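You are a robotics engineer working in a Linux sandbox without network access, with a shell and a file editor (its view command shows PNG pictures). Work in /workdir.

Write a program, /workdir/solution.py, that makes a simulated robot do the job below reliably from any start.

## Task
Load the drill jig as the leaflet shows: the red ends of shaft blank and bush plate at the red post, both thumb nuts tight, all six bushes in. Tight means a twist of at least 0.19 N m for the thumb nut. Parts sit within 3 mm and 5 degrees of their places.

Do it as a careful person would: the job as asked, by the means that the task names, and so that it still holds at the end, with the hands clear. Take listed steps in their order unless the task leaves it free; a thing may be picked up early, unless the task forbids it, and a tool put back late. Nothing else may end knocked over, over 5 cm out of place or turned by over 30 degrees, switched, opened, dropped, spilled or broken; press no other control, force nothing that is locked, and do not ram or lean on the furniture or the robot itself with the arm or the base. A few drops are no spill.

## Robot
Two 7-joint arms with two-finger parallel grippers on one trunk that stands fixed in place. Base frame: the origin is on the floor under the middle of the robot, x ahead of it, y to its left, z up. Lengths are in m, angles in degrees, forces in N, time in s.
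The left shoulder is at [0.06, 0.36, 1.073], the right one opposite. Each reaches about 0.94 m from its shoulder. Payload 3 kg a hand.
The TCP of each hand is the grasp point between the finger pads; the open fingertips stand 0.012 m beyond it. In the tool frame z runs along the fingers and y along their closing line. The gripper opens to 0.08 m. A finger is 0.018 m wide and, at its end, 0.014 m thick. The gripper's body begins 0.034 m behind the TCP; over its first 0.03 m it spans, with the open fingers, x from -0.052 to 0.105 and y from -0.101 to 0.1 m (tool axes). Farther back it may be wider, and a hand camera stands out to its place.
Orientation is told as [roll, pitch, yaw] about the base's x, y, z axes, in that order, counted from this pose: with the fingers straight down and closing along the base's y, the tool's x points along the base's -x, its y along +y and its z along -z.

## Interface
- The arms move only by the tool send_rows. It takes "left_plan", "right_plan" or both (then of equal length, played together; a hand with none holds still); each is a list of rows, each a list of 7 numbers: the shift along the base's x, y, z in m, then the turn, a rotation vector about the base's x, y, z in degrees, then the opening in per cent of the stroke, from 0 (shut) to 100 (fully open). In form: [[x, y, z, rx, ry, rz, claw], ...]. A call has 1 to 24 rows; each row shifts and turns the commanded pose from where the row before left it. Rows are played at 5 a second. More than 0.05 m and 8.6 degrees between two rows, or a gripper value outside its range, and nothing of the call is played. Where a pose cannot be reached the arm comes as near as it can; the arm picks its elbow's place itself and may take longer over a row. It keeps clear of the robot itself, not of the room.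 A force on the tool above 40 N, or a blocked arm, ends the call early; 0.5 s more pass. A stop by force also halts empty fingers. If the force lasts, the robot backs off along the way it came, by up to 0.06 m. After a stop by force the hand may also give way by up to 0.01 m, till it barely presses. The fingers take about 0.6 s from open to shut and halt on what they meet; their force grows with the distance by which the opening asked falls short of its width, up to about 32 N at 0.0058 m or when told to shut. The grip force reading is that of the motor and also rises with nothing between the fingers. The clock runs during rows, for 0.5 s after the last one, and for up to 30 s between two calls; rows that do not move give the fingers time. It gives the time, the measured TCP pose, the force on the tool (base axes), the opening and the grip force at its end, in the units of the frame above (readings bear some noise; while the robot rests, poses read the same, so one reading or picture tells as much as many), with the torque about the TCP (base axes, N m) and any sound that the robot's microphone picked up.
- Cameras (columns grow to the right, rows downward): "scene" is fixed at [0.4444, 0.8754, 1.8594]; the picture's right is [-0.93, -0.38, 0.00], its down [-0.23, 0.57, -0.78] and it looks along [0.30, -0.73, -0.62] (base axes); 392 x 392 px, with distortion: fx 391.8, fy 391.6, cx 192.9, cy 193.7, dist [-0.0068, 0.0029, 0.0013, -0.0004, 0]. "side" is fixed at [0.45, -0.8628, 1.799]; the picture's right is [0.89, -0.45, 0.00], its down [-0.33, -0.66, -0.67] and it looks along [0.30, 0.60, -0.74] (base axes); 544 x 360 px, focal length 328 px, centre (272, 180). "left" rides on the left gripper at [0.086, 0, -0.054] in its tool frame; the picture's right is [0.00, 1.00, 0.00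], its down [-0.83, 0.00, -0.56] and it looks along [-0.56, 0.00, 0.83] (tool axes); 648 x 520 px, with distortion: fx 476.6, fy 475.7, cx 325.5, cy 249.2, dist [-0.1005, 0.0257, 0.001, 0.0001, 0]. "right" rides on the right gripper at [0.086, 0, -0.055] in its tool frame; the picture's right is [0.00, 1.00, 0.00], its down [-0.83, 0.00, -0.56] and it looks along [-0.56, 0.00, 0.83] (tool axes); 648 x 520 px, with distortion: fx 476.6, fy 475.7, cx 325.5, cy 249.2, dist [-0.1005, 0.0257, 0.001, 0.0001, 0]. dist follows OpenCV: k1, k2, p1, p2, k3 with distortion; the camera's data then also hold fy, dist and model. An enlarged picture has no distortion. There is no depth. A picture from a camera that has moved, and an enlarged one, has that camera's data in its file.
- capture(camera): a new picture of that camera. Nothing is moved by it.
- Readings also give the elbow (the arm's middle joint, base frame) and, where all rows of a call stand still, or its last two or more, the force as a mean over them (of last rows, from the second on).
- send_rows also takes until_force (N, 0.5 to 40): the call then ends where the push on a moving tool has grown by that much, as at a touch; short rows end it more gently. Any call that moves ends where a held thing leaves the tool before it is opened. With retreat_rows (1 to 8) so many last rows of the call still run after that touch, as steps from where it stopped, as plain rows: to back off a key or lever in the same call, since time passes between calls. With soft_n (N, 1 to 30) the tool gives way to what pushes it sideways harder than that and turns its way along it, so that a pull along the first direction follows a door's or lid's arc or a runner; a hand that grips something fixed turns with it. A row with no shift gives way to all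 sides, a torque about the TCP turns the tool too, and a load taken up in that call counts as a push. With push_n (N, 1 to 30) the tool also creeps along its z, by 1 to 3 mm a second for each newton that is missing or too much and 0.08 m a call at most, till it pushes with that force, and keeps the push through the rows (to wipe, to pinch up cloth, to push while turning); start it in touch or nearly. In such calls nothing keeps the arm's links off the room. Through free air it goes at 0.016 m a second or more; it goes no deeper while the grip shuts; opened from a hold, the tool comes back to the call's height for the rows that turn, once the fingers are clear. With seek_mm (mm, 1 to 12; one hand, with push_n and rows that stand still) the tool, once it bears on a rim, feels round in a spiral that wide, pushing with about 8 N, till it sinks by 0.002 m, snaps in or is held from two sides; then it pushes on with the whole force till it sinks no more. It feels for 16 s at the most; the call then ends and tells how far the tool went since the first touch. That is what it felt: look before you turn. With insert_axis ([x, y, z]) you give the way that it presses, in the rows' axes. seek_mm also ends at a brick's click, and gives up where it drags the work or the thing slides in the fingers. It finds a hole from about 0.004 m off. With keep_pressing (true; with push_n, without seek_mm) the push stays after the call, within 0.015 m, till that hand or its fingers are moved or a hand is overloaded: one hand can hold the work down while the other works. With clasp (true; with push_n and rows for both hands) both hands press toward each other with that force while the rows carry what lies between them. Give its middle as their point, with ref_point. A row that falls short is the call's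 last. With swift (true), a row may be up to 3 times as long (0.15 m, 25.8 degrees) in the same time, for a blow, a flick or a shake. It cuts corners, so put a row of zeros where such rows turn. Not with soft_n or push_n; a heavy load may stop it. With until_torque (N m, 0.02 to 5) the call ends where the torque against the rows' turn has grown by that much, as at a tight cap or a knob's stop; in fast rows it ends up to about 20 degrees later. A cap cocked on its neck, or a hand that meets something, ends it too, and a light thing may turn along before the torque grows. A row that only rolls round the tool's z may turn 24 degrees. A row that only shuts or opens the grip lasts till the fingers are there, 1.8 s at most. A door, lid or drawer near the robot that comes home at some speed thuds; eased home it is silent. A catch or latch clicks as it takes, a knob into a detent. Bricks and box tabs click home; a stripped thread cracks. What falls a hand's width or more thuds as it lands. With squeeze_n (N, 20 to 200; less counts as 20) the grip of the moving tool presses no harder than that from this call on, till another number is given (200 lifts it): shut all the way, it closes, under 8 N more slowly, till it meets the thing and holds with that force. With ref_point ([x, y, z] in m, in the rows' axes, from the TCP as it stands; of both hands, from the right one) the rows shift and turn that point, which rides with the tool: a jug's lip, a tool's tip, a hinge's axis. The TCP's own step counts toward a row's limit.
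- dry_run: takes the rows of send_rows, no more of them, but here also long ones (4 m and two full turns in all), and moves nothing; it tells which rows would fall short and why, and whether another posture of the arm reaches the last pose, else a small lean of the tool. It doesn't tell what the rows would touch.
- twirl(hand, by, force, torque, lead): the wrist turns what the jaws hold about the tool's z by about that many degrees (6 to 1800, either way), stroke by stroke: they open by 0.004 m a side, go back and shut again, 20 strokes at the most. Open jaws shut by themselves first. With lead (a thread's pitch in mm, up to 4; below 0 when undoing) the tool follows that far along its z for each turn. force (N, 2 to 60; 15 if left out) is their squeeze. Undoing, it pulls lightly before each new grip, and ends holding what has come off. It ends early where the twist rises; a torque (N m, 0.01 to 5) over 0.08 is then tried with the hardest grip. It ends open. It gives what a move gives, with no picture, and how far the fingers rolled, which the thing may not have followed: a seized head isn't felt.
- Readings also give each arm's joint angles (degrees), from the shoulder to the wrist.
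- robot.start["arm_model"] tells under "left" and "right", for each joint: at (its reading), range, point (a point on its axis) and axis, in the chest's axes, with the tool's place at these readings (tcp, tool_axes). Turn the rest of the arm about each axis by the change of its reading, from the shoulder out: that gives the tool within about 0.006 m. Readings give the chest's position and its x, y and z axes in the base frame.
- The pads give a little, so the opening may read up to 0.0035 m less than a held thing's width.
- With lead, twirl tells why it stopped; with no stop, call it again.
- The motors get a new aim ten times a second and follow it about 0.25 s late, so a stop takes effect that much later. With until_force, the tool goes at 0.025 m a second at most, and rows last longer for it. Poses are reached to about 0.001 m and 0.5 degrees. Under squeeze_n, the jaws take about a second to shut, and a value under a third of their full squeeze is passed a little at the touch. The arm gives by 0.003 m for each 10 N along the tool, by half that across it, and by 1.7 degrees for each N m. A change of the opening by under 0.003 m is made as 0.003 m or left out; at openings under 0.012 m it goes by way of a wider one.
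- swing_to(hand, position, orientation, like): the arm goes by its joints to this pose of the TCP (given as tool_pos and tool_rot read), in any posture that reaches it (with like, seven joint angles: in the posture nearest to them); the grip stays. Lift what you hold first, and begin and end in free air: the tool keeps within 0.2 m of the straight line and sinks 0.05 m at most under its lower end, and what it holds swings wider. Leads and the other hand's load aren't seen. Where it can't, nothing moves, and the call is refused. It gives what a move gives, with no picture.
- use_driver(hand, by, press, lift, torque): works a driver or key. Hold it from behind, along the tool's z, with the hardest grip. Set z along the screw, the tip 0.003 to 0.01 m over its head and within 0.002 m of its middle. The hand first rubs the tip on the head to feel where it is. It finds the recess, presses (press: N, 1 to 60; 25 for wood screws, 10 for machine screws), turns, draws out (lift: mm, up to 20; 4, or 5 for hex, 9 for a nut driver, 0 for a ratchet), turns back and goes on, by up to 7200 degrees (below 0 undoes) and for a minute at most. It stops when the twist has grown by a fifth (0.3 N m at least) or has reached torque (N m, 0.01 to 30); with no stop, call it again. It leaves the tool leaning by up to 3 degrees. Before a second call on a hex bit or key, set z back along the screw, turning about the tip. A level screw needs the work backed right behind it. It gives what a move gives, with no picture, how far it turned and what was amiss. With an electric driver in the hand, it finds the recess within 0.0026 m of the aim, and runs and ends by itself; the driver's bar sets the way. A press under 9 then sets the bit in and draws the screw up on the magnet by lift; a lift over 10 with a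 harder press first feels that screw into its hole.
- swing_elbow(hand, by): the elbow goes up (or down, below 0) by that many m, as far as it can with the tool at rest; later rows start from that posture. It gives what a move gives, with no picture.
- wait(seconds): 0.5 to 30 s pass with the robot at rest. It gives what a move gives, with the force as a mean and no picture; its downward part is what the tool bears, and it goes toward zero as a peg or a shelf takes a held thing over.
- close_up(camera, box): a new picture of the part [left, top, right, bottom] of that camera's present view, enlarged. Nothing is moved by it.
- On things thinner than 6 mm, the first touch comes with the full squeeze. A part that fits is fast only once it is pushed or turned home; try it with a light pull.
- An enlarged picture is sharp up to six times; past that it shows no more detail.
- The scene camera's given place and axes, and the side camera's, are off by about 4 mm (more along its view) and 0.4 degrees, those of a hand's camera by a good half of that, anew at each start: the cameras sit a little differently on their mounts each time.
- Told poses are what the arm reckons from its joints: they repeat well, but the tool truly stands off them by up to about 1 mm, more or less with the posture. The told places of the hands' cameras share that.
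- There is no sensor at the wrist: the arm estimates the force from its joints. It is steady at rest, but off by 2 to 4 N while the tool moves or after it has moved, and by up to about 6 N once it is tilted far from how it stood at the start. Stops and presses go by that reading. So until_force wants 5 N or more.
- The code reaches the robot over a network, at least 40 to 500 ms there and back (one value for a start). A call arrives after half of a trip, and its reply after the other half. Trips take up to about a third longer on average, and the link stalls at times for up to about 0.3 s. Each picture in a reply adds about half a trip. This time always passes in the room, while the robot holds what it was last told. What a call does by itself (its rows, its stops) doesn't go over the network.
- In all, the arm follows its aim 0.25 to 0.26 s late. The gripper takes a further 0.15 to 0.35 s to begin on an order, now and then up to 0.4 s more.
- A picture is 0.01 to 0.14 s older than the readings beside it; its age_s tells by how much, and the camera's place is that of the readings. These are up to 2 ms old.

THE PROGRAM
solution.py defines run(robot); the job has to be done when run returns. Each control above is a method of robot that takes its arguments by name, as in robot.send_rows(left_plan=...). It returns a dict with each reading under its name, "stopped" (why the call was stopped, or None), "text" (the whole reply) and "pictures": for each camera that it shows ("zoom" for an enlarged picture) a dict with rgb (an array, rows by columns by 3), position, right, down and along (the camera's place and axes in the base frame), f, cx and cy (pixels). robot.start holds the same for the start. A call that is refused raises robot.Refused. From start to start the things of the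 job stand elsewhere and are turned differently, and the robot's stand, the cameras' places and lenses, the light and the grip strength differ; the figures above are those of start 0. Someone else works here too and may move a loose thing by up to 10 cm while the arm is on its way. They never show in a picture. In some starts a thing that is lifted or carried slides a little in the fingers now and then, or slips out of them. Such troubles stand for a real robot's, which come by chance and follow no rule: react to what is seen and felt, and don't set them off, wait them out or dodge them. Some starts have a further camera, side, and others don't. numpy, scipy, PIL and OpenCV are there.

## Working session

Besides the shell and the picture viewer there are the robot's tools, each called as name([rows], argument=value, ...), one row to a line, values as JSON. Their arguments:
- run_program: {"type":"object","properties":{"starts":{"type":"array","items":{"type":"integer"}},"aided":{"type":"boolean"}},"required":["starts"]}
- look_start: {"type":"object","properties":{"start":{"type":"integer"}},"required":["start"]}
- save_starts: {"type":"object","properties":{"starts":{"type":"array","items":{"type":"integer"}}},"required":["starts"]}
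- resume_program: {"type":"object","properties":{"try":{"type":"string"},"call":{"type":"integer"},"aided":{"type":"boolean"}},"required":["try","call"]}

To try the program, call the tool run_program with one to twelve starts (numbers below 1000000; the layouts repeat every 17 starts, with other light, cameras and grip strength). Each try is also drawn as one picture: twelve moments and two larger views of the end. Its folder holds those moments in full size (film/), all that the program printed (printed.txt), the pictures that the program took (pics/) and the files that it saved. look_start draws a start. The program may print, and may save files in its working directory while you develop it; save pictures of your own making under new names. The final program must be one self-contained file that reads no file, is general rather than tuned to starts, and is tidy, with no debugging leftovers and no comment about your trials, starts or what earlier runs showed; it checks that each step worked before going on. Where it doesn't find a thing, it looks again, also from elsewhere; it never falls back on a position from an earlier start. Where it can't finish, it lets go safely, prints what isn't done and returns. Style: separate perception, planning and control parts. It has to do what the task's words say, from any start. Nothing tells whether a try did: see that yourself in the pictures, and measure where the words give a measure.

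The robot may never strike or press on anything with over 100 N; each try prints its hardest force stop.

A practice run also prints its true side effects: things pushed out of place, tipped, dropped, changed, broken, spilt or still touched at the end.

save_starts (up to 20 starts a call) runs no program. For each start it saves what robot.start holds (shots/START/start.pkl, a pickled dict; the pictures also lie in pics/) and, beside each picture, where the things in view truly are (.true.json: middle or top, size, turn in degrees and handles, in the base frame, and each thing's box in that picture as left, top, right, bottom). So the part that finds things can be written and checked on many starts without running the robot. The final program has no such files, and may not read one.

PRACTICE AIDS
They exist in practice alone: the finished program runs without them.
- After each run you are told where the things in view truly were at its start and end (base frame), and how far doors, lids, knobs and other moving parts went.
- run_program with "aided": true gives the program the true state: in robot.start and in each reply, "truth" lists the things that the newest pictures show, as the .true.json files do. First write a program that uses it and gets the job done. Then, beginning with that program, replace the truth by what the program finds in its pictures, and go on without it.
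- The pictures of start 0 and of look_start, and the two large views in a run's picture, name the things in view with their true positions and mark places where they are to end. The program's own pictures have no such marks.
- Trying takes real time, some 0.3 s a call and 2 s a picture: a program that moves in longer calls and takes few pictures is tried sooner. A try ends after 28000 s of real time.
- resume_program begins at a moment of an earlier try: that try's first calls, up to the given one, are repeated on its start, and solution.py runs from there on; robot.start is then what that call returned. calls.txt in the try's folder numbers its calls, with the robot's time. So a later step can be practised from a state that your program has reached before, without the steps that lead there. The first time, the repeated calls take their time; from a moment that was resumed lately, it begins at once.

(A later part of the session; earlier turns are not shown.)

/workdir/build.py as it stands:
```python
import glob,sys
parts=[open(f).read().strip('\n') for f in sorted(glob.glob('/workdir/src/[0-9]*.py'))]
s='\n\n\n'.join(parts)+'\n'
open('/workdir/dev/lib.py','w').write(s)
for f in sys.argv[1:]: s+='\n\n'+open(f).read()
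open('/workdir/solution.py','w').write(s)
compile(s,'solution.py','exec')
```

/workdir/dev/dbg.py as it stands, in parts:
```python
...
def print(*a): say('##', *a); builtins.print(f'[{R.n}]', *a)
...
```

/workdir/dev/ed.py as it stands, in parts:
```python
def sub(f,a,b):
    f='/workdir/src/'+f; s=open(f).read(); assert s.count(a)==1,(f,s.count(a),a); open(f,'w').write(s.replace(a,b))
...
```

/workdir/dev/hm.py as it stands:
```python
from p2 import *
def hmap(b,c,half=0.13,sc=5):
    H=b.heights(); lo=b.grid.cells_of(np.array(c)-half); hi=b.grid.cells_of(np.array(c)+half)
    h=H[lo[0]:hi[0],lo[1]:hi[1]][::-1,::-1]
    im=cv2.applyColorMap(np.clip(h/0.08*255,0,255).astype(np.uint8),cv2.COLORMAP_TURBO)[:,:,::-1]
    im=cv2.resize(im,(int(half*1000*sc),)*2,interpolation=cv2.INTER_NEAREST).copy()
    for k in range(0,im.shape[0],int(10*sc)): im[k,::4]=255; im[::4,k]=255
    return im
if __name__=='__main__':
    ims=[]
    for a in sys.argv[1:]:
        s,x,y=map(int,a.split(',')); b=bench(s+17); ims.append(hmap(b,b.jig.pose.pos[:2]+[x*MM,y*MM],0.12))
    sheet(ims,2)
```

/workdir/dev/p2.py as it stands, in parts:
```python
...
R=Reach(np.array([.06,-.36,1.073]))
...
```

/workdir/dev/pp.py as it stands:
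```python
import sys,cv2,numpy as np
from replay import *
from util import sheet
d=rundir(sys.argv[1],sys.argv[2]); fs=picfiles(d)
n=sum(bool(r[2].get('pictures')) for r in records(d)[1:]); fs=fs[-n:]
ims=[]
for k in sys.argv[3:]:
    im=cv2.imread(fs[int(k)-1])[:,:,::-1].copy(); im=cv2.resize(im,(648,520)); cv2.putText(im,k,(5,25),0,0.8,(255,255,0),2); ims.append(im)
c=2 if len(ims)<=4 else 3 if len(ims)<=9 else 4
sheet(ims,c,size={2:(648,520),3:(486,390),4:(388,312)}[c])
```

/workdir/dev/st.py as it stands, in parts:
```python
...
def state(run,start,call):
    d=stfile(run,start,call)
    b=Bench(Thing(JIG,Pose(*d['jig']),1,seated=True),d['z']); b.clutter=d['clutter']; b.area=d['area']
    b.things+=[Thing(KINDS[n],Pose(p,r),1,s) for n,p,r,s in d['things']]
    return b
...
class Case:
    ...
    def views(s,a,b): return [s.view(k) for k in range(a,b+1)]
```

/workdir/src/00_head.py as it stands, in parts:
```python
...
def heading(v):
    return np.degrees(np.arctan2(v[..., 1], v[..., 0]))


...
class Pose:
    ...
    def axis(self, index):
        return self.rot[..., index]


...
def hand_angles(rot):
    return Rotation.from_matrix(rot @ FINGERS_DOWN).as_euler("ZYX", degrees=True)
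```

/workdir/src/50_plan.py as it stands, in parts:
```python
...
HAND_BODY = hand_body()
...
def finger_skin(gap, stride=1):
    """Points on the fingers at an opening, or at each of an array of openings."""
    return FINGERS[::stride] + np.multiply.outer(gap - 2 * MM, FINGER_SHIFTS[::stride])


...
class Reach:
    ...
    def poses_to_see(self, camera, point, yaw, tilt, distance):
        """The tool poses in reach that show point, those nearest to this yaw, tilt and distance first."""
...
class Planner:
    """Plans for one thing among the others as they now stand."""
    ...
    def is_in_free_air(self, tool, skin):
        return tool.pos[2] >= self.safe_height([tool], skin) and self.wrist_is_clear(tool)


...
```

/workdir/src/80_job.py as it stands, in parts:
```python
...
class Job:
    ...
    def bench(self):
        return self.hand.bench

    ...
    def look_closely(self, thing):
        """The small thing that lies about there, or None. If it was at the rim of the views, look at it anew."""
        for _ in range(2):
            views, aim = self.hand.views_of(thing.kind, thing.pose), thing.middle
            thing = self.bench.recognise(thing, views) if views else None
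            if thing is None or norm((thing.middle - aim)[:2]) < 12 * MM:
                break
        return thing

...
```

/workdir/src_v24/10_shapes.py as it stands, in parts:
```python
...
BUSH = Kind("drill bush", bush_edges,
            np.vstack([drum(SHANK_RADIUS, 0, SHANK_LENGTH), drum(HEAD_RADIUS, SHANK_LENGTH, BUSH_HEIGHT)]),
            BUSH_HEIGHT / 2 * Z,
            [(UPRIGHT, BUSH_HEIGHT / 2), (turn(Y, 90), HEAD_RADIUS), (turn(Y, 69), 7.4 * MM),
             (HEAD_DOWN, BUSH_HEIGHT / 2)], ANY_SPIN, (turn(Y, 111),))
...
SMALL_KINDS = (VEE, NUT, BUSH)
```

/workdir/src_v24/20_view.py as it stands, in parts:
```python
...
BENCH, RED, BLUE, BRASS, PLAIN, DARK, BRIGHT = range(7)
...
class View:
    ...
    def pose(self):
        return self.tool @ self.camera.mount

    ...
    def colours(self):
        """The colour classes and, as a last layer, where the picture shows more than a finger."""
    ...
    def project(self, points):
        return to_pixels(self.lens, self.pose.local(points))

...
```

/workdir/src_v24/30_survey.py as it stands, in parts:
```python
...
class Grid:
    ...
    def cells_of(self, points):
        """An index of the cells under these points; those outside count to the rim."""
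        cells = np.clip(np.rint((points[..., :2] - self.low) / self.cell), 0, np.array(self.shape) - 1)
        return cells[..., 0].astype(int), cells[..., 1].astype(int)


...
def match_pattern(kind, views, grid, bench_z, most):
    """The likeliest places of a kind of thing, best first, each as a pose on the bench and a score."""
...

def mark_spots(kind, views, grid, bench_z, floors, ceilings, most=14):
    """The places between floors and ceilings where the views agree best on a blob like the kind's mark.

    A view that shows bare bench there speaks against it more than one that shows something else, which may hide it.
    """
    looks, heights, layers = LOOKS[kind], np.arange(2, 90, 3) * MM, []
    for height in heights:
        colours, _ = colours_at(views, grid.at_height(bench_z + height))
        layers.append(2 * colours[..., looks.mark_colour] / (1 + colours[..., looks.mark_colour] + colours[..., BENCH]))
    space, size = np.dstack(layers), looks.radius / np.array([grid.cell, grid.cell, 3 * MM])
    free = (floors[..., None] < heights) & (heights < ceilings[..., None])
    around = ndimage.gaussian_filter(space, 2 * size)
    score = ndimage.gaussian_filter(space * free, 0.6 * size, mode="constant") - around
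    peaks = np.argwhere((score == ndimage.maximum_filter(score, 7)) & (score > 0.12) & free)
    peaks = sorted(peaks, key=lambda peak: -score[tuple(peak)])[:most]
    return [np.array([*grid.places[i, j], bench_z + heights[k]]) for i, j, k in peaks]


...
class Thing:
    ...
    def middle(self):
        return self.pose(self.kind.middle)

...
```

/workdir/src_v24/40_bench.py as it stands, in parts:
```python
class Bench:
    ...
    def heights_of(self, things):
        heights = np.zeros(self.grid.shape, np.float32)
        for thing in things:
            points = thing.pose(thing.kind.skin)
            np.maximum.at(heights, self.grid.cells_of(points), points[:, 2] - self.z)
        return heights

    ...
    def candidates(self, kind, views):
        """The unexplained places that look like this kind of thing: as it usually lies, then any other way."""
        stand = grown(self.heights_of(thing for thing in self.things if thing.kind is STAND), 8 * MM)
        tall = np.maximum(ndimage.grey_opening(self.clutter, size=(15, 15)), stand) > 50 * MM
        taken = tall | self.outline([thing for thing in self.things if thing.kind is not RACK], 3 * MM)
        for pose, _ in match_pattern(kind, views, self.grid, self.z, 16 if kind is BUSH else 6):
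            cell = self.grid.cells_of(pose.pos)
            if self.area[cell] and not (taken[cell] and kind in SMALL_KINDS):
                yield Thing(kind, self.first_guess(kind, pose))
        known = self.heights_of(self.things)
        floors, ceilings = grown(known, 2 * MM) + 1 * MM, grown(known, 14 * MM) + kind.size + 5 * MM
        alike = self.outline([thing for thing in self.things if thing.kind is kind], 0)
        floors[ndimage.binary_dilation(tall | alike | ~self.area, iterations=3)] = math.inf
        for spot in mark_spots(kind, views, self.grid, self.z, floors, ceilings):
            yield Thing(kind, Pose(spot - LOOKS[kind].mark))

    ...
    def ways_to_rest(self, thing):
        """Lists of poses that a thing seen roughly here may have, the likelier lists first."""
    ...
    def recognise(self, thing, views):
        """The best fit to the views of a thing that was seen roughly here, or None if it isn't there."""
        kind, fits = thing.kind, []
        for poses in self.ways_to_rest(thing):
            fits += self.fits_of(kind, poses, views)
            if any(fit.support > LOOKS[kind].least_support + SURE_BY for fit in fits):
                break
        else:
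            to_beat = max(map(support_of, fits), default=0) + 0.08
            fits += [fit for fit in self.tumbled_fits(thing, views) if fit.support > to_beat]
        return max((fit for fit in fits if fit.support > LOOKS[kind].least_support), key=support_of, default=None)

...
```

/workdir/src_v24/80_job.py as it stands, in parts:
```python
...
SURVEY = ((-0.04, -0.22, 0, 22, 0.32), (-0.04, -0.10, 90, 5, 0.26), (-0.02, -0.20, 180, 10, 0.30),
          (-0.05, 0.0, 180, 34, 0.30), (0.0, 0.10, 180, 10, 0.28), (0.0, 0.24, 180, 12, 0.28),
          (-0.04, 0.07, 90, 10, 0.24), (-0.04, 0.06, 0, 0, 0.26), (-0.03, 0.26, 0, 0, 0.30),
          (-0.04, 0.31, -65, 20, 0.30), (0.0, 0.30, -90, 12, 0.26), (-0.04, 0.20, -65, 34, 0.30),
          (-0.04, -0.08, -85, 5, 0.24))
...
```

```bash
cd /workdir/dev; python3 - <<'E'
from ed import *
sub('40_bench.py','''        kind, fits = thing.kind, []
        for poses in self.ways_to_rest(thing):''','''        kind, fits = thing.kind, []
        if not views:
            return None
        for poses in self.ways_to_rest(thing):''')
sub('80_job.py','''self.bench.recognise(thing, views) if views else None''','''self.bench.recognise(thing, views)''')
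E
cd ..; python3 build.py dev/dbg.py; python3 dev/lint.py; cd dev; time python3 smoke.py 24 50 96 2>&1 | tail -30 | cut -c1-200
```

```text
undefined []
unused []
long []
[33] locate_jig [ 722.1 -229.   799.9] [-90.   0.   0.] mount [ 1.1  3.6 -4. ] (7s)
[33] remap 13 views (6s)
[38] recognise vee block guess [ 576.1 -475.   814.9] -> vee block [ 573.9 -476.   815. ] up 1.00 s0.99 err [-0.1  1.  -0. ] tilt 0 yaw 83.0 col 0.93 
[42] recognise vee block guess [ 780.1 -427.   814.9] -> vee block [ 781.4 -426.5  815.2] up 1.00 s0.91 err [0.4 1.5 0.2] tilt 0 yaw -134.0 col 0.79 
[42] recognise shaft blank guess [ 574.1 -117.   818.9] -> shaft blank [ 574.2 -229.2  818.8] up 1.00 s0.66 err [ 0.2  0.8 -0.2] tilt 0 yaw 90.0 col 0.78 
[42] recognise bush plate guess [ 634.8 -429.   805.9] -> bush plate [ 632.4 -326.   805.5] up 1.00 s0.80 err [ 0.4  1.  -0.5] tilt 0 yaw -89.0 col 0.83 
[46] recognise thumb nut guess [ 550.1 -407.   806.9] -> thumb nut [ 546.9 -406.2  807.6] up 1.00 s0.88 err [-0.1  0.8  0.6] tilt 0 yaw -134.0 col 0.88 
[50] recognise thumb nut guess [564.1 -27.  806.9] -> thumb nut [562.2 -27.2 807.2] up 1.00 s0.91 err [0.2 0.8 0.2] tilt 0 yaw -81.0 col 0.75 
[54] recognise drill bush guess [598.1  67.  809.9] -> drill bush [598.7  67.  810.2] up 1.00 s0.88 err [-0.3  1.   0.2] tilt 0 yaw -53.0 col 0.79 
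[58] recognise drill bush guess [688.1  57.  809.9] -> drill bush [688.1  57.6 810.1] up 1.00 s0.90 err [0.1 0.6 0.1] tilt 0 yaw 79.0 col 0.80 
[62] recognise drill bush guess [638.1  75.  809.9] -> drill bush [637.2  75.8 810.2] up 1.00 s0.94 err [0.2 0.8 0.2] tilt 0 yaw -5.0 col 0.80 
[68] recognise drill bush guess [754.1  93.  809.9] -> drill bush [754.1  92.3 810.3] up 1.00 s0.85 err [0.1 1.3 0.3] tilt 0 yaw -78.0 col 0.68 
[73] recognise drill bush guess [672.1 -51.  809.9] -> drill bush [672.  -51.1 810.2] up 1.00 s0.87 err [0.  0.9 0.2] tilt 0 yaw 44.0 col 0.84 
[77] recognise drill bush guess [760.1 -19.  809.9] -> drill bush [761.1 -19.6 810.3] up 1.00 s0.96 err [0.1 1.4 0.3] tilt 0 yaw 114.0 col 0.80 
[77] PLAN vee block [ 781.4 -426.5  815.2] up 1.00 s0.91 err [0.4 1.5 0.2] tilt 0 yaw -134.0 :: c10.9 g7.8 sw0 firm 1 seat 54 room4 sh0 pick [-44. -10.   0.] place [  0. -10.   0.] tool [-0.  31.7]
[80] again 1 vee block [ 781.4 -426.6  815.2] up 1.00 s0.96 err [0.4 1.4 0.2] tilt 0 yaw -134.0
[89] take gap 29.8 hold [ 2.7  0.  32.3] [-90.   -0.  170.2] joints [  4.6  42.  -10.4  91.3   0.5  39.9  40.9] 
[93] send_rows {} heard: thud z 992.5
[93] ## Setback: the arm can't reach there.
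[93] Setback: the arm can't reach there.
[94] ## Setback: the vee block slipped out of the fingers.
[94] Setback: the vee block slipped out of the fingers.
end of record
real	0m41.151s
user	0m41.381s
sys	0m0.382s
```

```bash
cd /workdir/dev; cat p2.py | head -40; cat st.py | head -50
```

```text
from util import *; import sys,time,pickle
KINDS={k.name:k for k in (JIG,RACK,PLATE,SHAFT,VEE,NUT,BUSH,CRADLE,STAND)}
def bench(s):
    d=pickle.load(open(f'/workdir/dev/bench{s}.pkl','rb'))
    b=Bench(Thing(JIG,Pose(*d['jig']),1,seated=True),d['z']); b.clutter=d['clutter']; b.area=d['area']
    b.things+=[Thing(KINDS[n],Pose(p,r),1) for n,p,r in d['things']]
    return b
R=Reach(np.array([.06,-.36,1.073]))
def desc(t):
    if t is None: return 'NONE'
    return 'c%.1f g%.1f sw%.0f seat %s room%.0f sh%.0f pick %s place %s'%(t.cost,t.grip.cost,t.grip.sweep*1000,t.seat and round(t.seat.pos[0]*1000),t.room*1000,t.short*1000,np.round(hand_angles(t.pick.rot)),np.round(hand_angles((t.target@t.grip.tool).rot)))
def run(s):
    b=bench(s); J=b.jig.pose
    def say(tag,th,t,t0): print(f'{s-17} {tag} {th.kind.name:11s} at {np.round((th.middle-J.pos)*1000)[:2]} up {th.pose.rot[2,2]:.1f} {desc(t)} {time.time()-t0:.0f}s',flush=True)
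    for step in STEPS[3:]:
        for th in b.loose(step.kind):
            t0=time.time(); t=Planner(b,R,th).early_move(step)
            if t: say('EARLY',th,t,t0); th.pose=t.target
    for step in STEPS:
        seats=list(step.seats)
        for th in sorted(b.loose(step.kind),key=lambda t:(t.upright,abs(J.local(t.middle)[1])+max(abs(J.local(t.middle)[0])-.15,0) if t.kind is not BUSH else -t.middle[2])):
            for k in range(3):
                t0=time.time(); t=Planner(b,R,th).next_move(step,seats)
                if t is None or t.cost>float(sys.argv[1]) or k or t.seat is None: say('',th,t,t0)
                if t is None: break
                th.pose=t.target
                if t.seat: th.seated=True; seats.remove(t.seat); break
if __name__=='__main__':
    for s in map(int,sys.argv[2:]): run(s+17)
from hm import *
import os
def stfile(run,start,call):
    f=f'/workdir/dev/st_{run}_{start}_{call}.pkl'
    return pickle.load(open(f if os.path.exists(f) else rundir(run,start)+f'/st_{call}.pkl','rb'))
def state(run,start,call):
    d=stfile(run,start,call)
    b=Bench(Thing(JIG,Pose(*d['jig']),1,seated=True),d['z']); b.clutter=d['clutter']; b.area=d['area']
    b.things+=[Thing(KINDS[n],Pose(p,r),1,s) for n,p,r,s in d['things']]
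    return b
from replay import *
def pictures(run,start):
    d=rundir(run,start); rec=records(d); n=sum(bool(r[2].get('pictures')) for r in rec[1:]); fs=picfiles(d)[-n:]
    out=[]; last=rec[0][2]
    for i,(name,kw,r) in enumerate(rec):
        if 'right_tool_pos' in r: last=r
        if i and r.get('pictures'): out.append((i,fs[len(out)],list(r['pictures'].values())[0],last,r.get('truth')))
    return out
class Case:
    def __init__(s,run,start,call):
        s.b=state(run,start,call); s.b.surveys=1; s.pics=pictures(run,start)
        d=stfile(run,start,call)
        _,f,p,last,_=s.pics[0]
        s.cam=Camera(dict(p,rgb=cv2.imread(f)),tool_of(last['right_tool_pos'],last['right_tool_rot'])); s.cam.mount=Pose(*d['mount'])
    def view(s,k):
        _,f,p,last,tr=s.pics[k-1]
        v=View(dict(p,rgb=cv2.imread(f)[:,:,::-1].copy()),s.cam,np.array(last['right_tool_pos']),last['right_finger_gap']); v.truth=tr
        return v
    def views(s,a,b): return [s.view(k) for k in range(a,b+1)]
```

```bash
cd /workdir/dev; cat > p5.py <<'E'
from p2 import *
import st
cam=st.Case(24,50,737).cam
skin=np.vstack([HAND_BODY,finger_skin(0.08)])
for s in range(17,34):
    b=bench(s); P=Planner(b,R); out=[]
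    def first(point,yaw,tilt,d):
        poses=R.poses_to_see(cam,point,yaw,tilt,d)
        i=next((i for i,p in enumerate(poses) if P.is_in_free_air(p,skin)),None)
        return i,poses
    t0=time.time()
    sv=[first(b.jig.pose.pos+[dx,dy,.01],yaw,tilt,d)[0] for dx,dy,yaw,tilt,d in SURVEY]
    for th in b.things:
        if th.kind in SMALL_KINDS:
            for tilt in (34,0):
                i,poses=first(th.middle,0,tilt,0.2)
                if i!=0: out.append((th.kind.name[:5],np.round(th.middle[:2]*1000),tilt,i,len(poses),i and np.round(hand_angles(poses[i].rot))))
    print(s-17,sv,out,'%.1fs'%(time.time()-t0))
b=st.state(24,50,737); P=Planner(b,R)
for pt in ([824,219,810],[774,169,808]):
  for tilt in (34,0):
    poses=R.poses_to_see(cam,np.array(pt)/1000,0,tilt,0.2); print(len(poses),[P.is_in_free_air(p,skin) for p in poses])
E
python3 p5.py
```

```text
0 [0, 0, 0, 0, 0, 0, 0, 0, 0, 0, 0, 0, 0] [] 0.3s
1 [0, 0, 0, 0, 0, 0, 0, 0, 0, 0, 0, 0, 0] [] 0.3s
2 [0, 0, 0, 0, 0, 0, 0, 0, 0, 0, 0, 0, 0] [] 0.3s
3 [0, 0, 0, 0, 0, 0, 0, 0, 0, 0, 0, 0, 0] [] 0.3s
4 [0, 0, 0, 0, 0, 0, 0, 0, 0, 0, 0, 0, 0] [] 0.3s
5 [0, 0, 0, 0, 0, 0, 0, 0, 0, 0, 0, 0, 0] [] 0.3s
6 [0, 0, 0, 0, 0, 0, 0, 0, 0, 0, 0, 0, 0] [] 0.3s
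7 [0, 0, 0, 0, 0, 0, 0, 0, 0, 0, 0, 0, 0] [] 0.3s
8 [0, 0, 0, 0, 0, 0, 0, 0, 0, 0, 0, 0, 0] [] 0.3s
9 [0, 0, 0, 0, 0, 0, 0, 0, 0, 0, 0, 0, 0] [] 0.3s
10 [0, 0, 0, 0, 0, 0, 0, 0, 0, 0, 0, 0, 0] [] 0.3s
11 [0, 0, 0, 0, 0, 0, 0, 0, 0, 0, 0, 0, 0] [] 0.3s
12 [0, 0, 0, 0, 0, 0, 0, 0, 0, 0, 0, 0, 0] [] 0.3s
13 [0, 0, 0, 0, 0, 0, 0, 0, 0, 0, 0, 0, 0] [] 0.3s
14 [0, 0, 0, 0, 0, 0, 0, 0, 0, 0, 0, 0, 0] [] 0.3s
15 [0, 0, 0, 0, 0, 0, 0, 0, 0, 0, 0, 0, 0] [] 0.3s
16 [0, 0, 0, 0, 0, 0, 0, 0, 0, 0, 0, 0, 0] [] 0.3s
12 [np.False_, np.False_, np.True_, np.False_, np.True_, np.True_, np.False_, np.True_, np.False_, np.True_, np.True_, np.True_]
0 []
28 [np.True_, np.True_, np.True_, np.True_, np.False_, np.True_, np.False_, np.False_, np.True_, np.False_, np.True_, np.True_, np.True_, np.True_, np.True_, np.True_, np.False_, np.True_, np.False_, np.False_, np.False_, np.True_, np.True_, np.True_, np.True_, np.True_, np.False_, np.True_]
4 [np.True_, np.True_, np.True_, np.True_]
```

View /workdir/runs/024_start50/film.png

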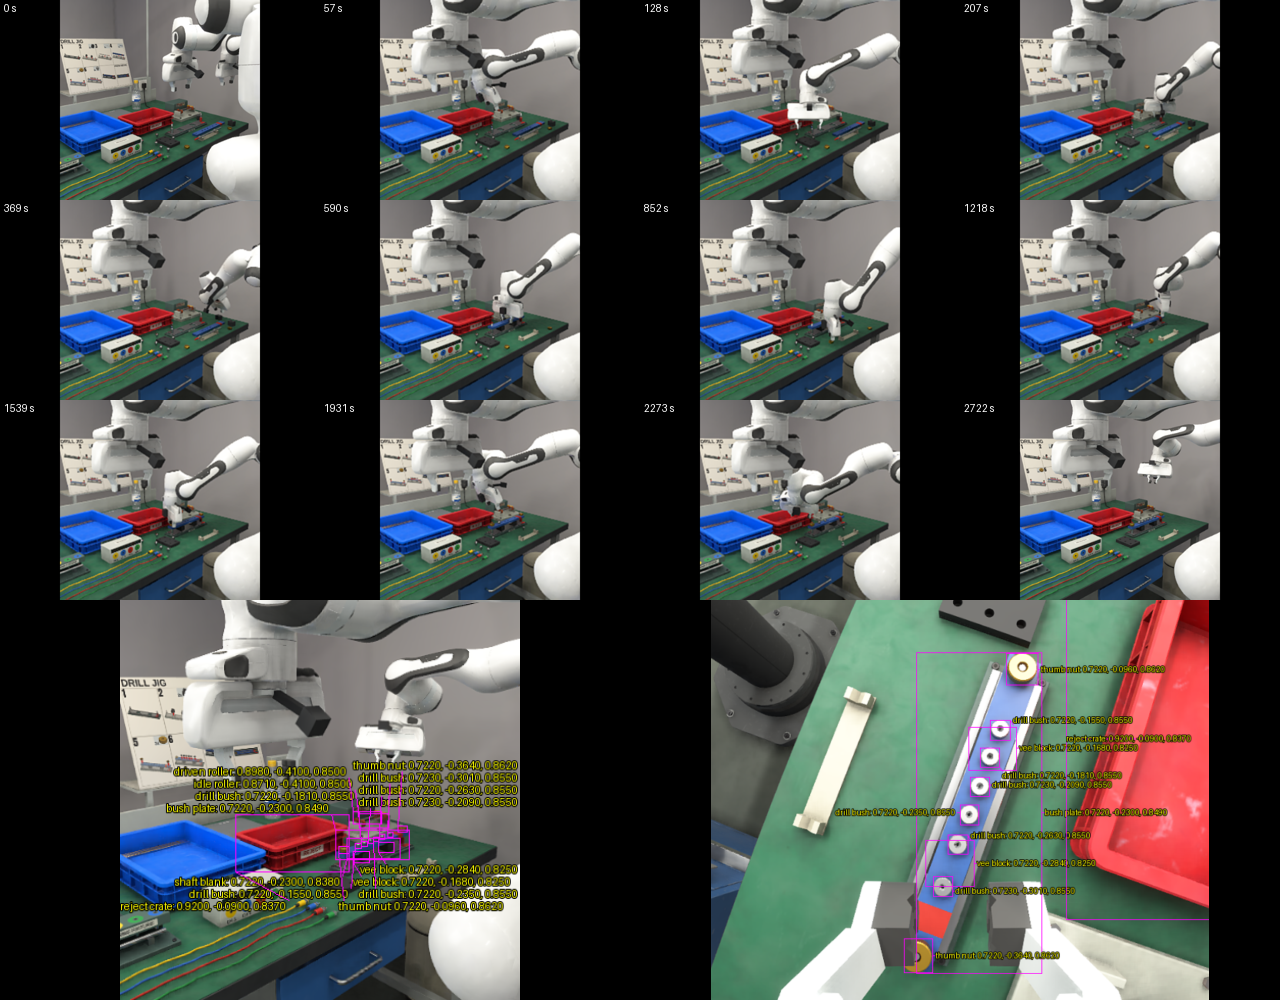

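```bash
cd /workdir/dev; python3 pp.py 24 50 207 208 209 210 211 212 213 214 215; python3 - <<'E'
from st import *
b=state(24,50,737)
for t in b.things: print(t.kind.name,np.round(t.pose.pos*1000),round(float(heading(t.pose.axis(0)))),t.seated)
E
```

```text
jig [ 722. -229.  800.] -90 True
roller stand [ 840. -409.  800.] 0 False
vee block [ 722. -283.  810.] -90 True
shaft blank [ 722. -229.  838.] -90 True
cradle [ 574. -229.  800.] 90 False
bush plate [ 722. -229.  843.] -90 True
thumb nut [ 722. -363.  855.] -90 True
drill bush [688.  58. 800.] 0 False
drill bush [637.  76. 800.] 0 False
drill bush [ 722. -208.  845.] -90 True
vee block [ 722. -167.  810.] -90 True
thumb nut [722. -95. 855.] -90 True
drill bush [ 722. -154.  845.] -90 True
drill bush [ 648. -287.  800.] 0 False
rack [670.  -7. 800.] 0 False
```

View /workdir/dev/t.png

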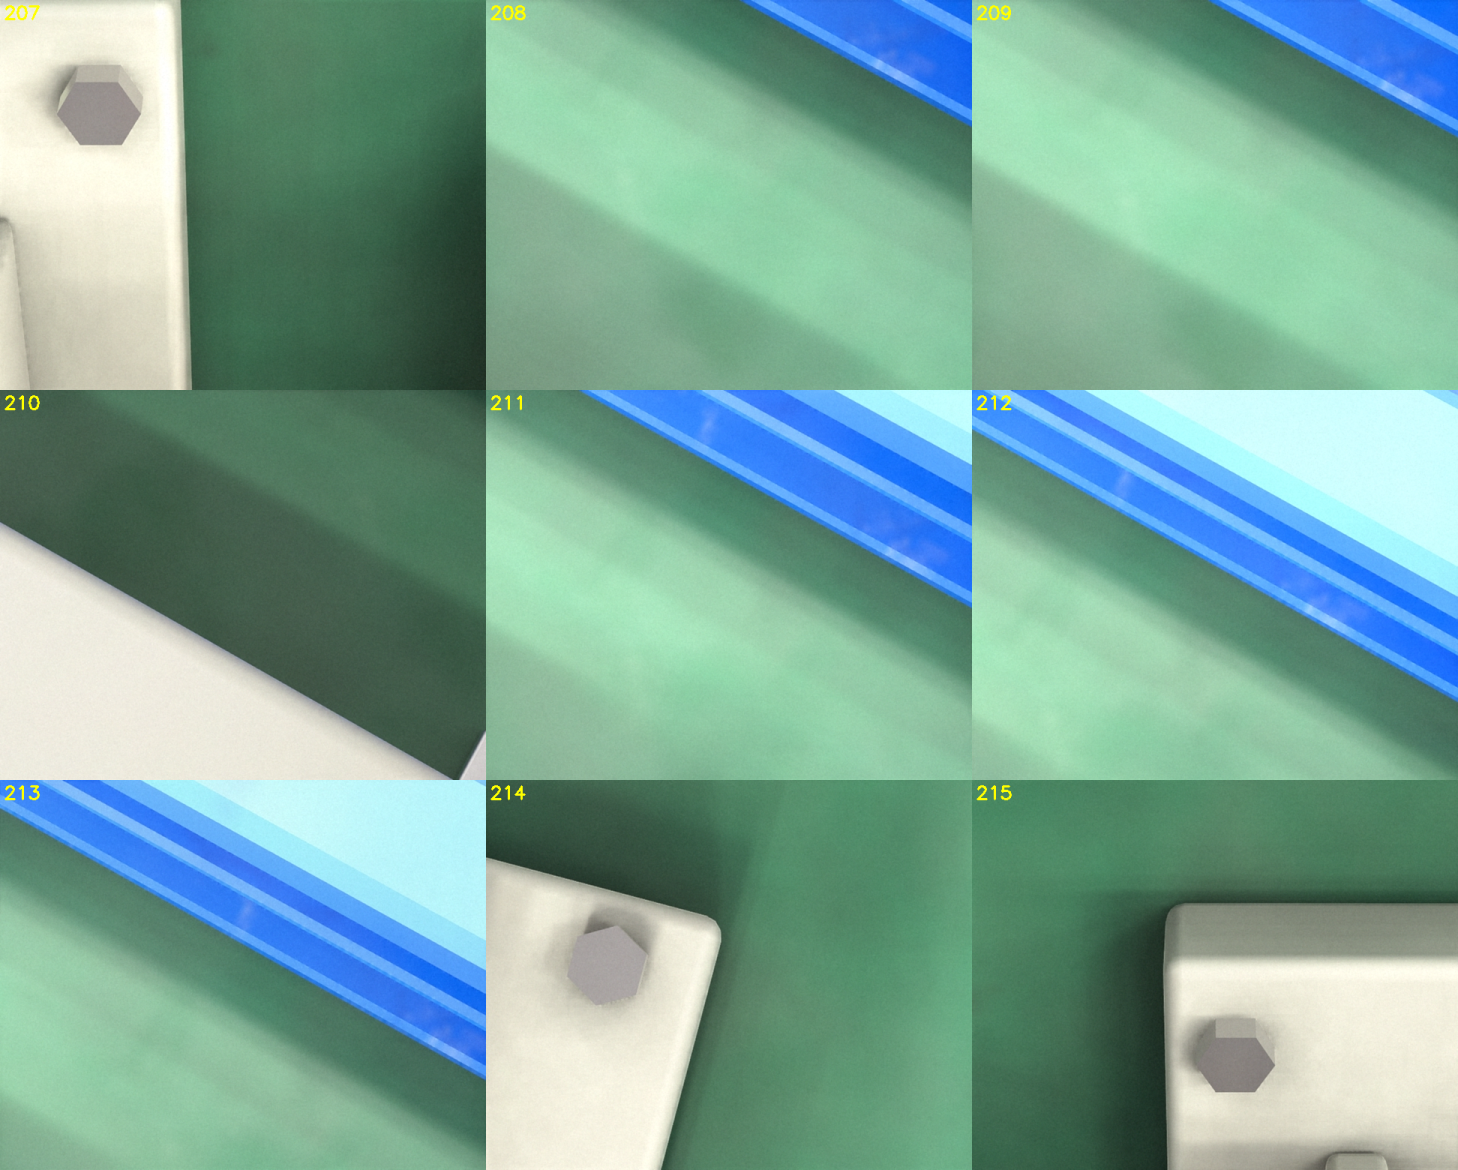

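```bash
cd /workdir/dev; cat > t41.py <<'E'
from st import *
c=Case(24,50,737); views=c.views(180,192); b=c.b
for th in b.candidates(BUSH,views): print(np.round(th.middle*1000), end=' ')
print()
ims=[]
p=np.array([.526,-.1055,.81])
for v in views:
    px=v.project(p[None])[0]
    if (px>30).all() and (px<v.size-30).all():
        x,y=px.astype(int); im=v.image[y-30:y+30,x-30:x+30].astype(np.uint8); col=(v.colours[y-30:y+30,x-30:x+30][...,[BRIGHT,BENCH,DARK]]*255).astype(np.uint8)
        ims.append(cv2.resize(np.vstack([im,col]),(180,360),interpolation=cv2.INTER_NEAREST))
cv2.imwrite('t.png',np.hstack(ims)[:,:,::-1])
cell=b.grid.cells_of(p); print(b.area[cell], b.clutter[cell], b.heights_of(b.things)[cell])
E
python3 t41.py
```

```text
[802. 201. 810.] [ 796. -591.  810.] [824. 219. 810.] [814. 209. 810.] [620. 115. 808.] [648. 121. 808.] [594. 119. 811.] [828. 223. 808.] [778. 225. 805.] [ 822. -511.  832.] [562. 115. 808.] [826. 205. 808.] [804. 205. 808.] [648. 135. 808.] [774. 169. 808.] [ 844. -511.  832.] [ 850. -289.  835.] [ 696. -213.  826.] 
False 0.0 0.0
```

View /workdir/dev/t.png

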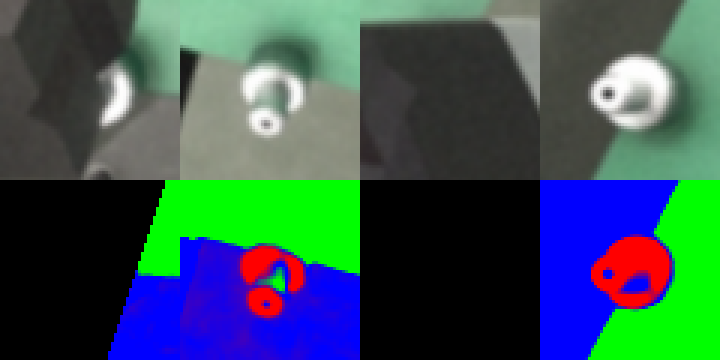

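```bash
cd /workdir/dev; python3 - <<'E'
from ed import *
sub('40_bench.py','''        for pose, _ in match_pattern(kind, views, self.grid, self.z, 16 if kind is BUSH else 6):
            cell = self.grid.cells_of(pose.pos)
            if self.area[cell] and not''','''        on_bench = ndimage.binary_dilation(self.area, iterations=4)
        for pose, _ in match_pattern(kind, views, self.grid, self.z, 16 if kind is BUSH else 6):
            cell = self.grid.cells_of(pose.pos)
            if on_bench[cell] and not''')
sub('40_bench.py','''floors[ndimage.binary_dilation(tall | alike | ~self.area, iterations=3)] = math.inf''','''floors[ndimage.binary_dilation(tall | alike, iterations=3) | ~on_bench] = math.inf''')
E
cd ..; python3 build.py dev/dbg.py; cd dev; python3 t41.py; ls t3*.py t40.py; head -30 t40.py
```

```text
[802. 201. 810.] [ 796. -591.  810.] [824. 219. 810.] [814. 209. 810.] [620. 115. 808.] [648. 121. 808.] [594. 119. 811.] [828. 223. 808.] [778. 225. 805.] [ 822. -511.  832.] [562. 115. 808.] [826. 205. 808.] [804. 205. 808.] [ 526. -101.  808.] [ 800. -595.  811.] [648. 135. 808.] [774. 169. 808.] [524. 255. 811.] 
False 0.0 0.0
t30.py
t31.py
t32.py
t33.py
t34.py
t35.py
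t36.py
t37.py
t38.py
t39.py
t40.py
from st import *
import glob
c=Case(23,35,int(sorted(glob.glob('../runs/023_start35/st_*'))[0].split('_')[-1][:-4])); b=c.b
N=b.jig.pose@Pose([POST_X,0,PLATE_TOP])
ims=[]
for k in (164,169):
    v=c.view(k); eye=N.local(v.pose.pos); print(eye*1000)
    def E(eye):
        return flanks(0,13*MM,5.3*MM,12.6*MM,eye,1*MM)+flanks(0,8*MM,0.8*MM,3*MM,eye,0.5*MM)+[circle(0*Z,7.5*MM,40,eye),circle(4*MM*Z,12*MM,40,eye),circle(14*MM*Z,12*MM,40,eye)]
    ims.append(draw(v,[Body(E,N,(1,)*6)],1))
sheet(ims,2)
```

```bash
cd /workdir/dev; python3 - <<'E'
from ed import *
sub('30_survey.py','floors, ceilings, most=14):','floors, ceilings, most=24):')
E
cd ..; python3 build.py dev/dbg.py dev/tumble.py; python3 dev/lint.py
```

```text
undefined []
unused []
long []
```

run_program(starts=[41,51,50,48], aided=true)

```text
start 41: the program ran to its end; ended at 2357 s after 790 calls; force stops 0; side effects: none; picture: runs/025_start41/film.png
truly, at the start (base frame, m): vee block middle [0.724, -0.485, 0.815], turned -48.0 degrees; vee block middle [0.573, -0.493, 0.815], turned 161.0 degrees; shaft blank middle [0.524, -0.23, 0.819], turned 90.0 degrees; bush plate middle [0.583, -0.208, 0.806], turned -102.0 degrees; drill bush middle [0.65, -0.062, 0.81], turned 0.0 degrees; drill bush middle [0.513, 0.024, 0.81], turned -6.0 degrees; drill bush middle [0.734, -0.054, 0.81], turned -77.0 degrees; drill bush middle [0.649, 0.114, 0.81], turned -38.0 degrees; drill bush middle [0.732, -0.008, 0.81], turned 23.0 degrees; drill bush middle [0.715, 0.056, 0.81], turned -47.0 degrees; thumb nut middle [0.512, -0.025, 0.807], turned -93.0 degrees; thumb nut middle [0.521, -0.405, 0.807], turned 98.0 degrees; blue plug middle [0.571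, 0.121, 0.806], turned -180.0 degrees; red plug middle [0.544, 0.126, 0.806], turned 0.0 degrees; yellow plug middle [0.6, 0.126, 0.806], turned -180.0 degrees; green plug middle [0.513, 0.121, 0.806], turned -180.0 degrees
truly, at the end (base frame, m): vee block middle [0.672, -0.284, 0.825], turned -90.0 degrees; vee block middle [0.672, -0.168, 0.825], turned 90.0 degrees; shaft blank middle [0.672, -0.229, 0.838], turned -90.0 degrees; bush plate middle [0.672, -0.23, 0.849], turned -90.0 degrees; drill bush middle [0.672, -0.236, 0.855], turned -64.0 degrees; drill bush middle [0.672, -0.182, 0.855], turned 14.0 degrees; drill bush middle [0.672, -0.208, 0.855], turned -110.0 degrees; drill bush middle [0.672, -0.263, 0.855], turned 2.0 degrees; drill bush middle [0.672, -0.302, 0.855], turned 112.0 degrees; drill bush middle [0.672, -0.154, 0.855], turned -46.0 degrees; thumb nut middle [0.672, -0.364, 0.862], turned -11.0 degrees; thumb nut middle [0.672, -0.096, 0.862], turned 72.0 degrees; idle roller middle [0.822, -0.41, 0.85], turned to 0.0 degrees (shut 0.0, open 360.0); power key of the roller stand middle [0.792, -0.41, 0.821], slid to -0.0 (shut 0.0, open 0.002); driven roller middle [0.848, -0.41, 0.85], turned to 0.0 degrees (shut 0.0, open 360.0); reject crate middle [0.87, -0.09, 0.837], turned -90.0 degrees
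truly, parts that move: idle roller turns from 0 (shut) to 360 (open) degrees: 0 at the start, 0 to 0 on the way, 0 at the end; power key of the roller stand slides from 0 (shut) to 2 (open) mm: -0 at the start, -0 to -0 on the way, -0 at the end; driven roller turns from 0 (shut) to 360 (open) degrees: 0 at the start, 0 to 0 on the way, 0 at the end; digital scale tare button slides from 0 (shut) to 2 (open) mm: -0 at the start, -0 to -0 on the way, -0 at the end; right bench drawer slides from 0 (shut) to 340 (open) mm: 0 at the start, 0 to 0 on the way, 0 at the end
[175] Setback: the thumb nut is no longer there.
[222] Setback: the thumb nut slipped out of the fingers.
[242] Setback: the thumb nut was thrown.
[271] Setback: the thumb nut was thrown.
[506] Setback: the drill bush was thrown.
[545] Setback: the drill bush slipped out of the fingers.
[630] Setback: the drill bush was thrown.
[790] The jig is loaded.

start 51: the program ran to its end; ended at 1932 s after 719 calls; force stops 0; side effects: none; picture: runs/025_start51/film.png
truly, at the start (base frame, m): vee block middle [0.543, -0.488, 0.815], turned -9.0 degrees; vee block middle [0.632, -0.508, 0.815], turned -13.0 degrees; shaft blank middle [0.474, -0.23, 0.819], turned 90.0 degrees; bush plate middle [0.541, -0.266, 0.806], turned -85.0 degrees; drill bush middle [0.534, 0.01, 0.815], turned -90.0 degrees; drill bush middle [0.489, -0.054, 0.81], turned 127.0 degrees; drill bush middle [0.609, 0.091, 0.81], turned 49.0 degrees; drill bush middle [0.57, -0.026, 0.815], turned -90.0 degrees; drill bush middle [0.662, -0.018, 0.81], turned 115.0 degrees; drill bush middle [0.697, -0.103, 0.81], turned 103.0 degrees; thumb nut middle [0.444, -0.014, 0.807], turned 17.0 degrees; thumb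 nut middle [0.467, -0.471, 0.807], turned -99.0 degrees; green plug middle [0.463, 0.121, 0.806], turned -180.0 degrees; red plug middle [0.494, 0.126, 0.806], turned 0.0 degrees; blue plug middle [0.521, 0.121, 0.806], turned -180.0 degrees; yellow plug middle [0.55, 0.126, 0.806], turned -180.0 degrees
truly, at the end (base frame, m): vee block middle [0.622, -0.168, 0.825], turned -90.0 degrees; vee block middle [0.622, -0.284, 0.825], turned 90.0 degrees; shaft blank middle [0.622, -0.229, 0.838], turned -90.0 degrees; bush plate middle [0.622, -0.23, 0.849], turned -90.0 degrees; drill bush middle [0.621, -0.209, 0.855], turned -146.0 degrees; drill bush middle [0.622, -0.301, 0.855], turned 117.0 degrees; drill bush middle [0.622, -0.181, 0.855], turned 49.0 degrees; drill bush middle [0.621, -0.155, 0.855], turned -124.0 degrees; drill bush middle [0.622, -0.262, 0.855], turned -175.0 degrees; drill bush middle [0.622, -0.235, 0.855], turned 13.0 degrees; thumb nut middle [0.622, -0.364, 0.862], turned -44.0 degrees; thumb nut middle [0.622, -0.096, 0.862], turned 175.0 degrees; idle roller middle [0.772, -0.41, 0.85], turned to 0.0 degrees (shut 0.0, open 360.0); power key of the roller stand middle [0.742, -0.41, 0.821], slid to -0.0 (shut 0.0, open 0.002); driven roller middle [0.798, -0.41, 0.85], turned to 0.0 degrees (shut 0.0, open 360.0); reject crate middle [0.82, -0.09, 0.837], turned -90.0 degrees
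truly, parts that move: power key of the roller stand slides from 0 (shut) to 2 (open) mm: -0 at the start, -0 to -0 on the way, -0 at the end; idle roller turns from 0 (shut) to 360 (open) degrees: 0 at the start, 0 to 0 on the way, 0 at the end; driven roller turns from 0 (shut) to 360 (open) degrees: 0 at the start, 0 to 0 on the way, 0 at the end; right bench drawer slides from 0 (shut) to 340 (open) mm: 0 at the start, 0 to 0 on the way, 0 at the end
[174] Setback: the thumb nut was thrown.
[221] Setback: the thumb nut slipped out of the fingers.
[247] Setback: the thumb nut was thrown.
[308] Setback: the thumb nut slipped out of the fingers.
[406] Setback: the thumb nut slipped out of the fingers.
[472] Setback: the drill bush was thrown.
[570] Setback: the drill bush was thrown.
[719] The jig is loaded.

start 50: the program ran to its end; ended at 6111 s after 1822 calls; force stops 0; side effects: jig bush on the floor; picture: runs/025_start50/film.png
truly, at the start (base frame, m): vee block middle [0.574, -0.477, 0.815], turned 83.0 degrees; vee block middle [0.781, -0.428, 0.815], turned -134.0 degrees; shaft blank middle [0.574, -0.23, 0.819], turned 90.0 degrees; bush plate middle [0.632, -0.327, 0.806], turned -89.0 degrees; drill bush middle [0.672, -0.052, 0.81], turned 44.0 degrees; drill bush middle [0.599, 0.066, 0.81], turned -53.0 degrees; drill bush middle [0.754, 0.091, 0.81], turned -78.0 degrees; drill bush middle [0.688, 0.057, 0.81], turned 79.0 degrees; drill bush middle [0.761, -0.021, 0.81], turned 114.0 degrees; drill bush middle [0.637, 0.075, 0.81], turned -5.0 degrees; thumb nut middle [0.562, -0.028, 0.807], turned -81.0 degrees; thumb nut middle [0.547, -0.407, 0.807], turned -134.0 degrees; green plug middle [0.563, 0.121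, 0.806], turned 180.0 degrees; red plug middle [0.594, 0.126, 0.806], turned 0.0 degrees; blue plug middle [0.621, 0.121, 0.806], turned 180.0 degrees; yellow plug middle [0.65, 0.126, 0.806], turned 180.0 degrees
truly, at the end (base frame, m): vee block middle [0.722, -0.168, 0.825], turned 90.0 degrees; vee block middle [0.722, -0.284, 0.825], turned -90.0 degrees; shaft blank middle [0.722, -0.231, 0.838], turned -90.0 degrees; bush plate middle [0.722, -0.231, 0.849], turned -90.0 degrees; drill bush middle [0.722, -0.183, 0.855], turned 57.0 degrees; drill bush middle [0.722, -0.21, 0.855], turned -94.0 degrees; drill bush middle [0.722, -0.302, 0.855], turned -118.0 degrees; drill bush middle [0.722, -0.236, 0.855], turned 78.0 degrees; drill bush middle [0.694, -0.965, 0.008], turned -126.0 degrees; drill bush middle [0.722, -0.156, 0.855], turned -97.0 degrees; thumb nut middle [0.722, -0.096, 0.862], turned 166.0 degrees; thumb nut middle [0.722, -0.364, 0.862], turned 142.0 degrees; idle roller middle [0.871, -0.41, 0.85], turned to 0.0 degrees (shut 0.0, open 360.0); power key of the roller stand middle [0.842, -0.41, 0.821], slid to -0.0 (shut 0.0, open 0.002); driven roller middle [0.898, -0.41, 0.85], turned to 0.0 degrees (shut 0.0, open 360.0); reject crate middle [0.92, -0.09, 0.837], turned -90.0 degrees
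truly, parts that move: power key of the roller stand slides from 0 (shut) to 2 (open) mm: -0 at the start, -0 to -0 on the way, -0 at the end; idle roller turns from 0 (shut) to 360 (open) degrees: 0 at the start, 0 to 0 on the way, 0 at the end; driven roller turns from 0 (shut) to 360 (open) degrees: 0 at the start, 0 to 0 on the way, 0 at the end; right bench drawer slides from 0 (shut) to 340 (open) mm: 0 at the start, 0 to 0 on the way, 0 at the end
[114] Setback: the vee block was thrown.
[166] Setback: the vee block slipped out of the fingers.
[212] Setback: the hand has no room at the vee block.
[251] Setback: the hand has no room at the vee block.
[290] Setback: the hand has no room at the vee block.
[329] Setback: the hand has no room at the vee block.
[367] Setback: the hand has no room at the vee block.
[461] Setback: the shaft blank slipped out of the fingers.
[552] Setback: the thumb nut was thrown.
[637] Setback: the thumb nut slipped out of the fingers.
[660] Setback: the thumb nut was thrown.
[755] Setback: the thumb nut slipped out of the fingers.
[903] Setback: the drill bush is no longer there.
[1180] Setback: the drill bush was thrown.
[1312] Setback: the hand has no room at the drill bush.
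[1371] Setback: the drill bush is no longer there.
[1377] Setback: the hand has no room at the drill bush.
[1612] Setback: the fingers didn't close on the drill bush.
[1636] Setback: the fingers didn't close on the drill bush.
[1659] Setback: the fingers didn't close on the drill bush.
[1682] Setback: the fingers didn't close on the drill bush.
[1705] Setback: the fingers didn't close on the drill bush.
[1727] Setback: the fingers didn't close on the drill bush.
[1747] Setback: the fingers didn't close on the drill bush.
[1770] Setback: the fingers didn't close on the drill bush.
[1792] Setback: the fingers didn't close on the drill bush.
[1814] Setback: the fingers didn't close on the drill bush.
[1821] Stopped: too many attempts at the drill bush have failed.
[1822] Not done: 1 x drill bush not in place.

start 48: the program ran to its end; ended at 1486 s after 427 calls; force stops 0; side effects: none; picture: runs/025_start48/film.png
truly, at the start (base frame, m): vee block middle [0.54, -0.519, 0.815], turned -83.0 degrees; vee block middle [0.683, -0.546, 0.815], turned 143.0 degrees; shaft blank middle [0.474, -0.28, 0.819], turned 90.0 degrees; bush plate middle [0.538, -0.28, 0.806], turned -88.0 degrees; drill bush middle [0.577, 0.018, 0.81], turned 141.0 degrees; drill bush middle [0.532, -0.115, 0.808], turned -177.0 degrees; drill bush middle [0.452, -0.001, 0.81], turned 65.0 degrees; drill bush middle [0.622, -0.105, 0.808], turned 179.0 degrees; drill bush middle [0.661, -0.017, 0.81], turned 109.0 degrees; drill bush middle [0.658, 0.029, 0.81], turned 35.0 degrees; thumb nut middle [0.472, -0.068, 0.807], turned 42.0 degrees; thumb nut middle [0.476, -0.448, 0.807], turned -67.0 degrees; green plug middle [0.463, 0.071, 0.806], turned -180.0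 degrees; red plug middle [0.494, 0.076, 0.806], turned 0.0 degrees; blue plug middle [0.521, 0.071, 0.806], turned -180.0 degrees; yellow plug middle [0.55, 0.076, 0.806], turned -180.0 degrees
truly, at the end (base frame, m): vee block middle [0.622, -0.218, 0.825], turned -90.0 degrees; vee block middle [0.622, -0.334, 0.825], turned 90.0 degrees; shaft blank middle [0.622, -0.279, 0.838], turned -90.0 degrees; bush plate middle [0.622, -0.28, 0.849], turned -90.0 degrees; drill bush middle [0.577, 0.018, 0.81], turned 141.0 degrees; drill bush middle [0.595, -0.58, 0.807], turned 160.0 degrees; drill bush middle [0.452, -0.001, 0.81], turned 65.0 degrees; drill bush middle [0.49, -0.582, 0.808], turned 60.0 degrees; drill bush middle [0.661, -0.017, 0.81], turned 109.0 degrees; drill bush middle [0.658, 0.029, 0.81], turned 35.0 degrees; thumb nut middle [0.622, -0.414, 0.862], turned 167.0 degrees; thumb nut middle [0.622, -0.147, 0.862], turned -100.0 degrees; reject crate middle [0.82, -0.14, 0.837], turned -90.0 degrees; yellow plug middle [0.55, 0.076, 0.806], turned -180.0 degrees; blue plug middle [0.521, 0.071, 0.806], turned -180.0 degrees; red plug middle [0.494, 0.076, 0.806], turned 0.0 degrees
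truly, parts that move: idle roller turns from 0 (shut) to 360 (open) degrees: 0 at the start, 0 to 0 on the way, 0 at the end; power key of the roller stand slides from 0 (shut) to 2 (open) mm: -0 at the start, -0 to -0 on the way, -0 at the end; driven roller turns from 0 (shut) to 360 (open) degrees: 0 at the start, 0 to 0 on the way, 0 at the end; right bench drawer slides from 0 (shut) to 340 (open) mm: 0 at the start, 0 to 0 on the way, 0 at the end
[109] Setback: the drill bush slipped out of the fingers.
[151] Setback: the vee block slipped out of the fingers.
[258] Setback: the thumb nut was thrown.
[281] Setback: the thumb nut was thrown.
[316] Setback: the thumb nut slipped out of the fingers.
CRASH   r = _ft(kind, views, pose, *a, **k)
  File "solution.py", line 807, in fit_thing
    fit_bodies(views, [body], reaches_mm)
    ~~~~~~~~~~^^^^^^^^^^^^^^^^^^^^^^^^^^^
  File "solution.py", line 552, in fit_bodies
    camera = views[0].camera
             ~~~~~^^^
IndexError: list index out of range
```

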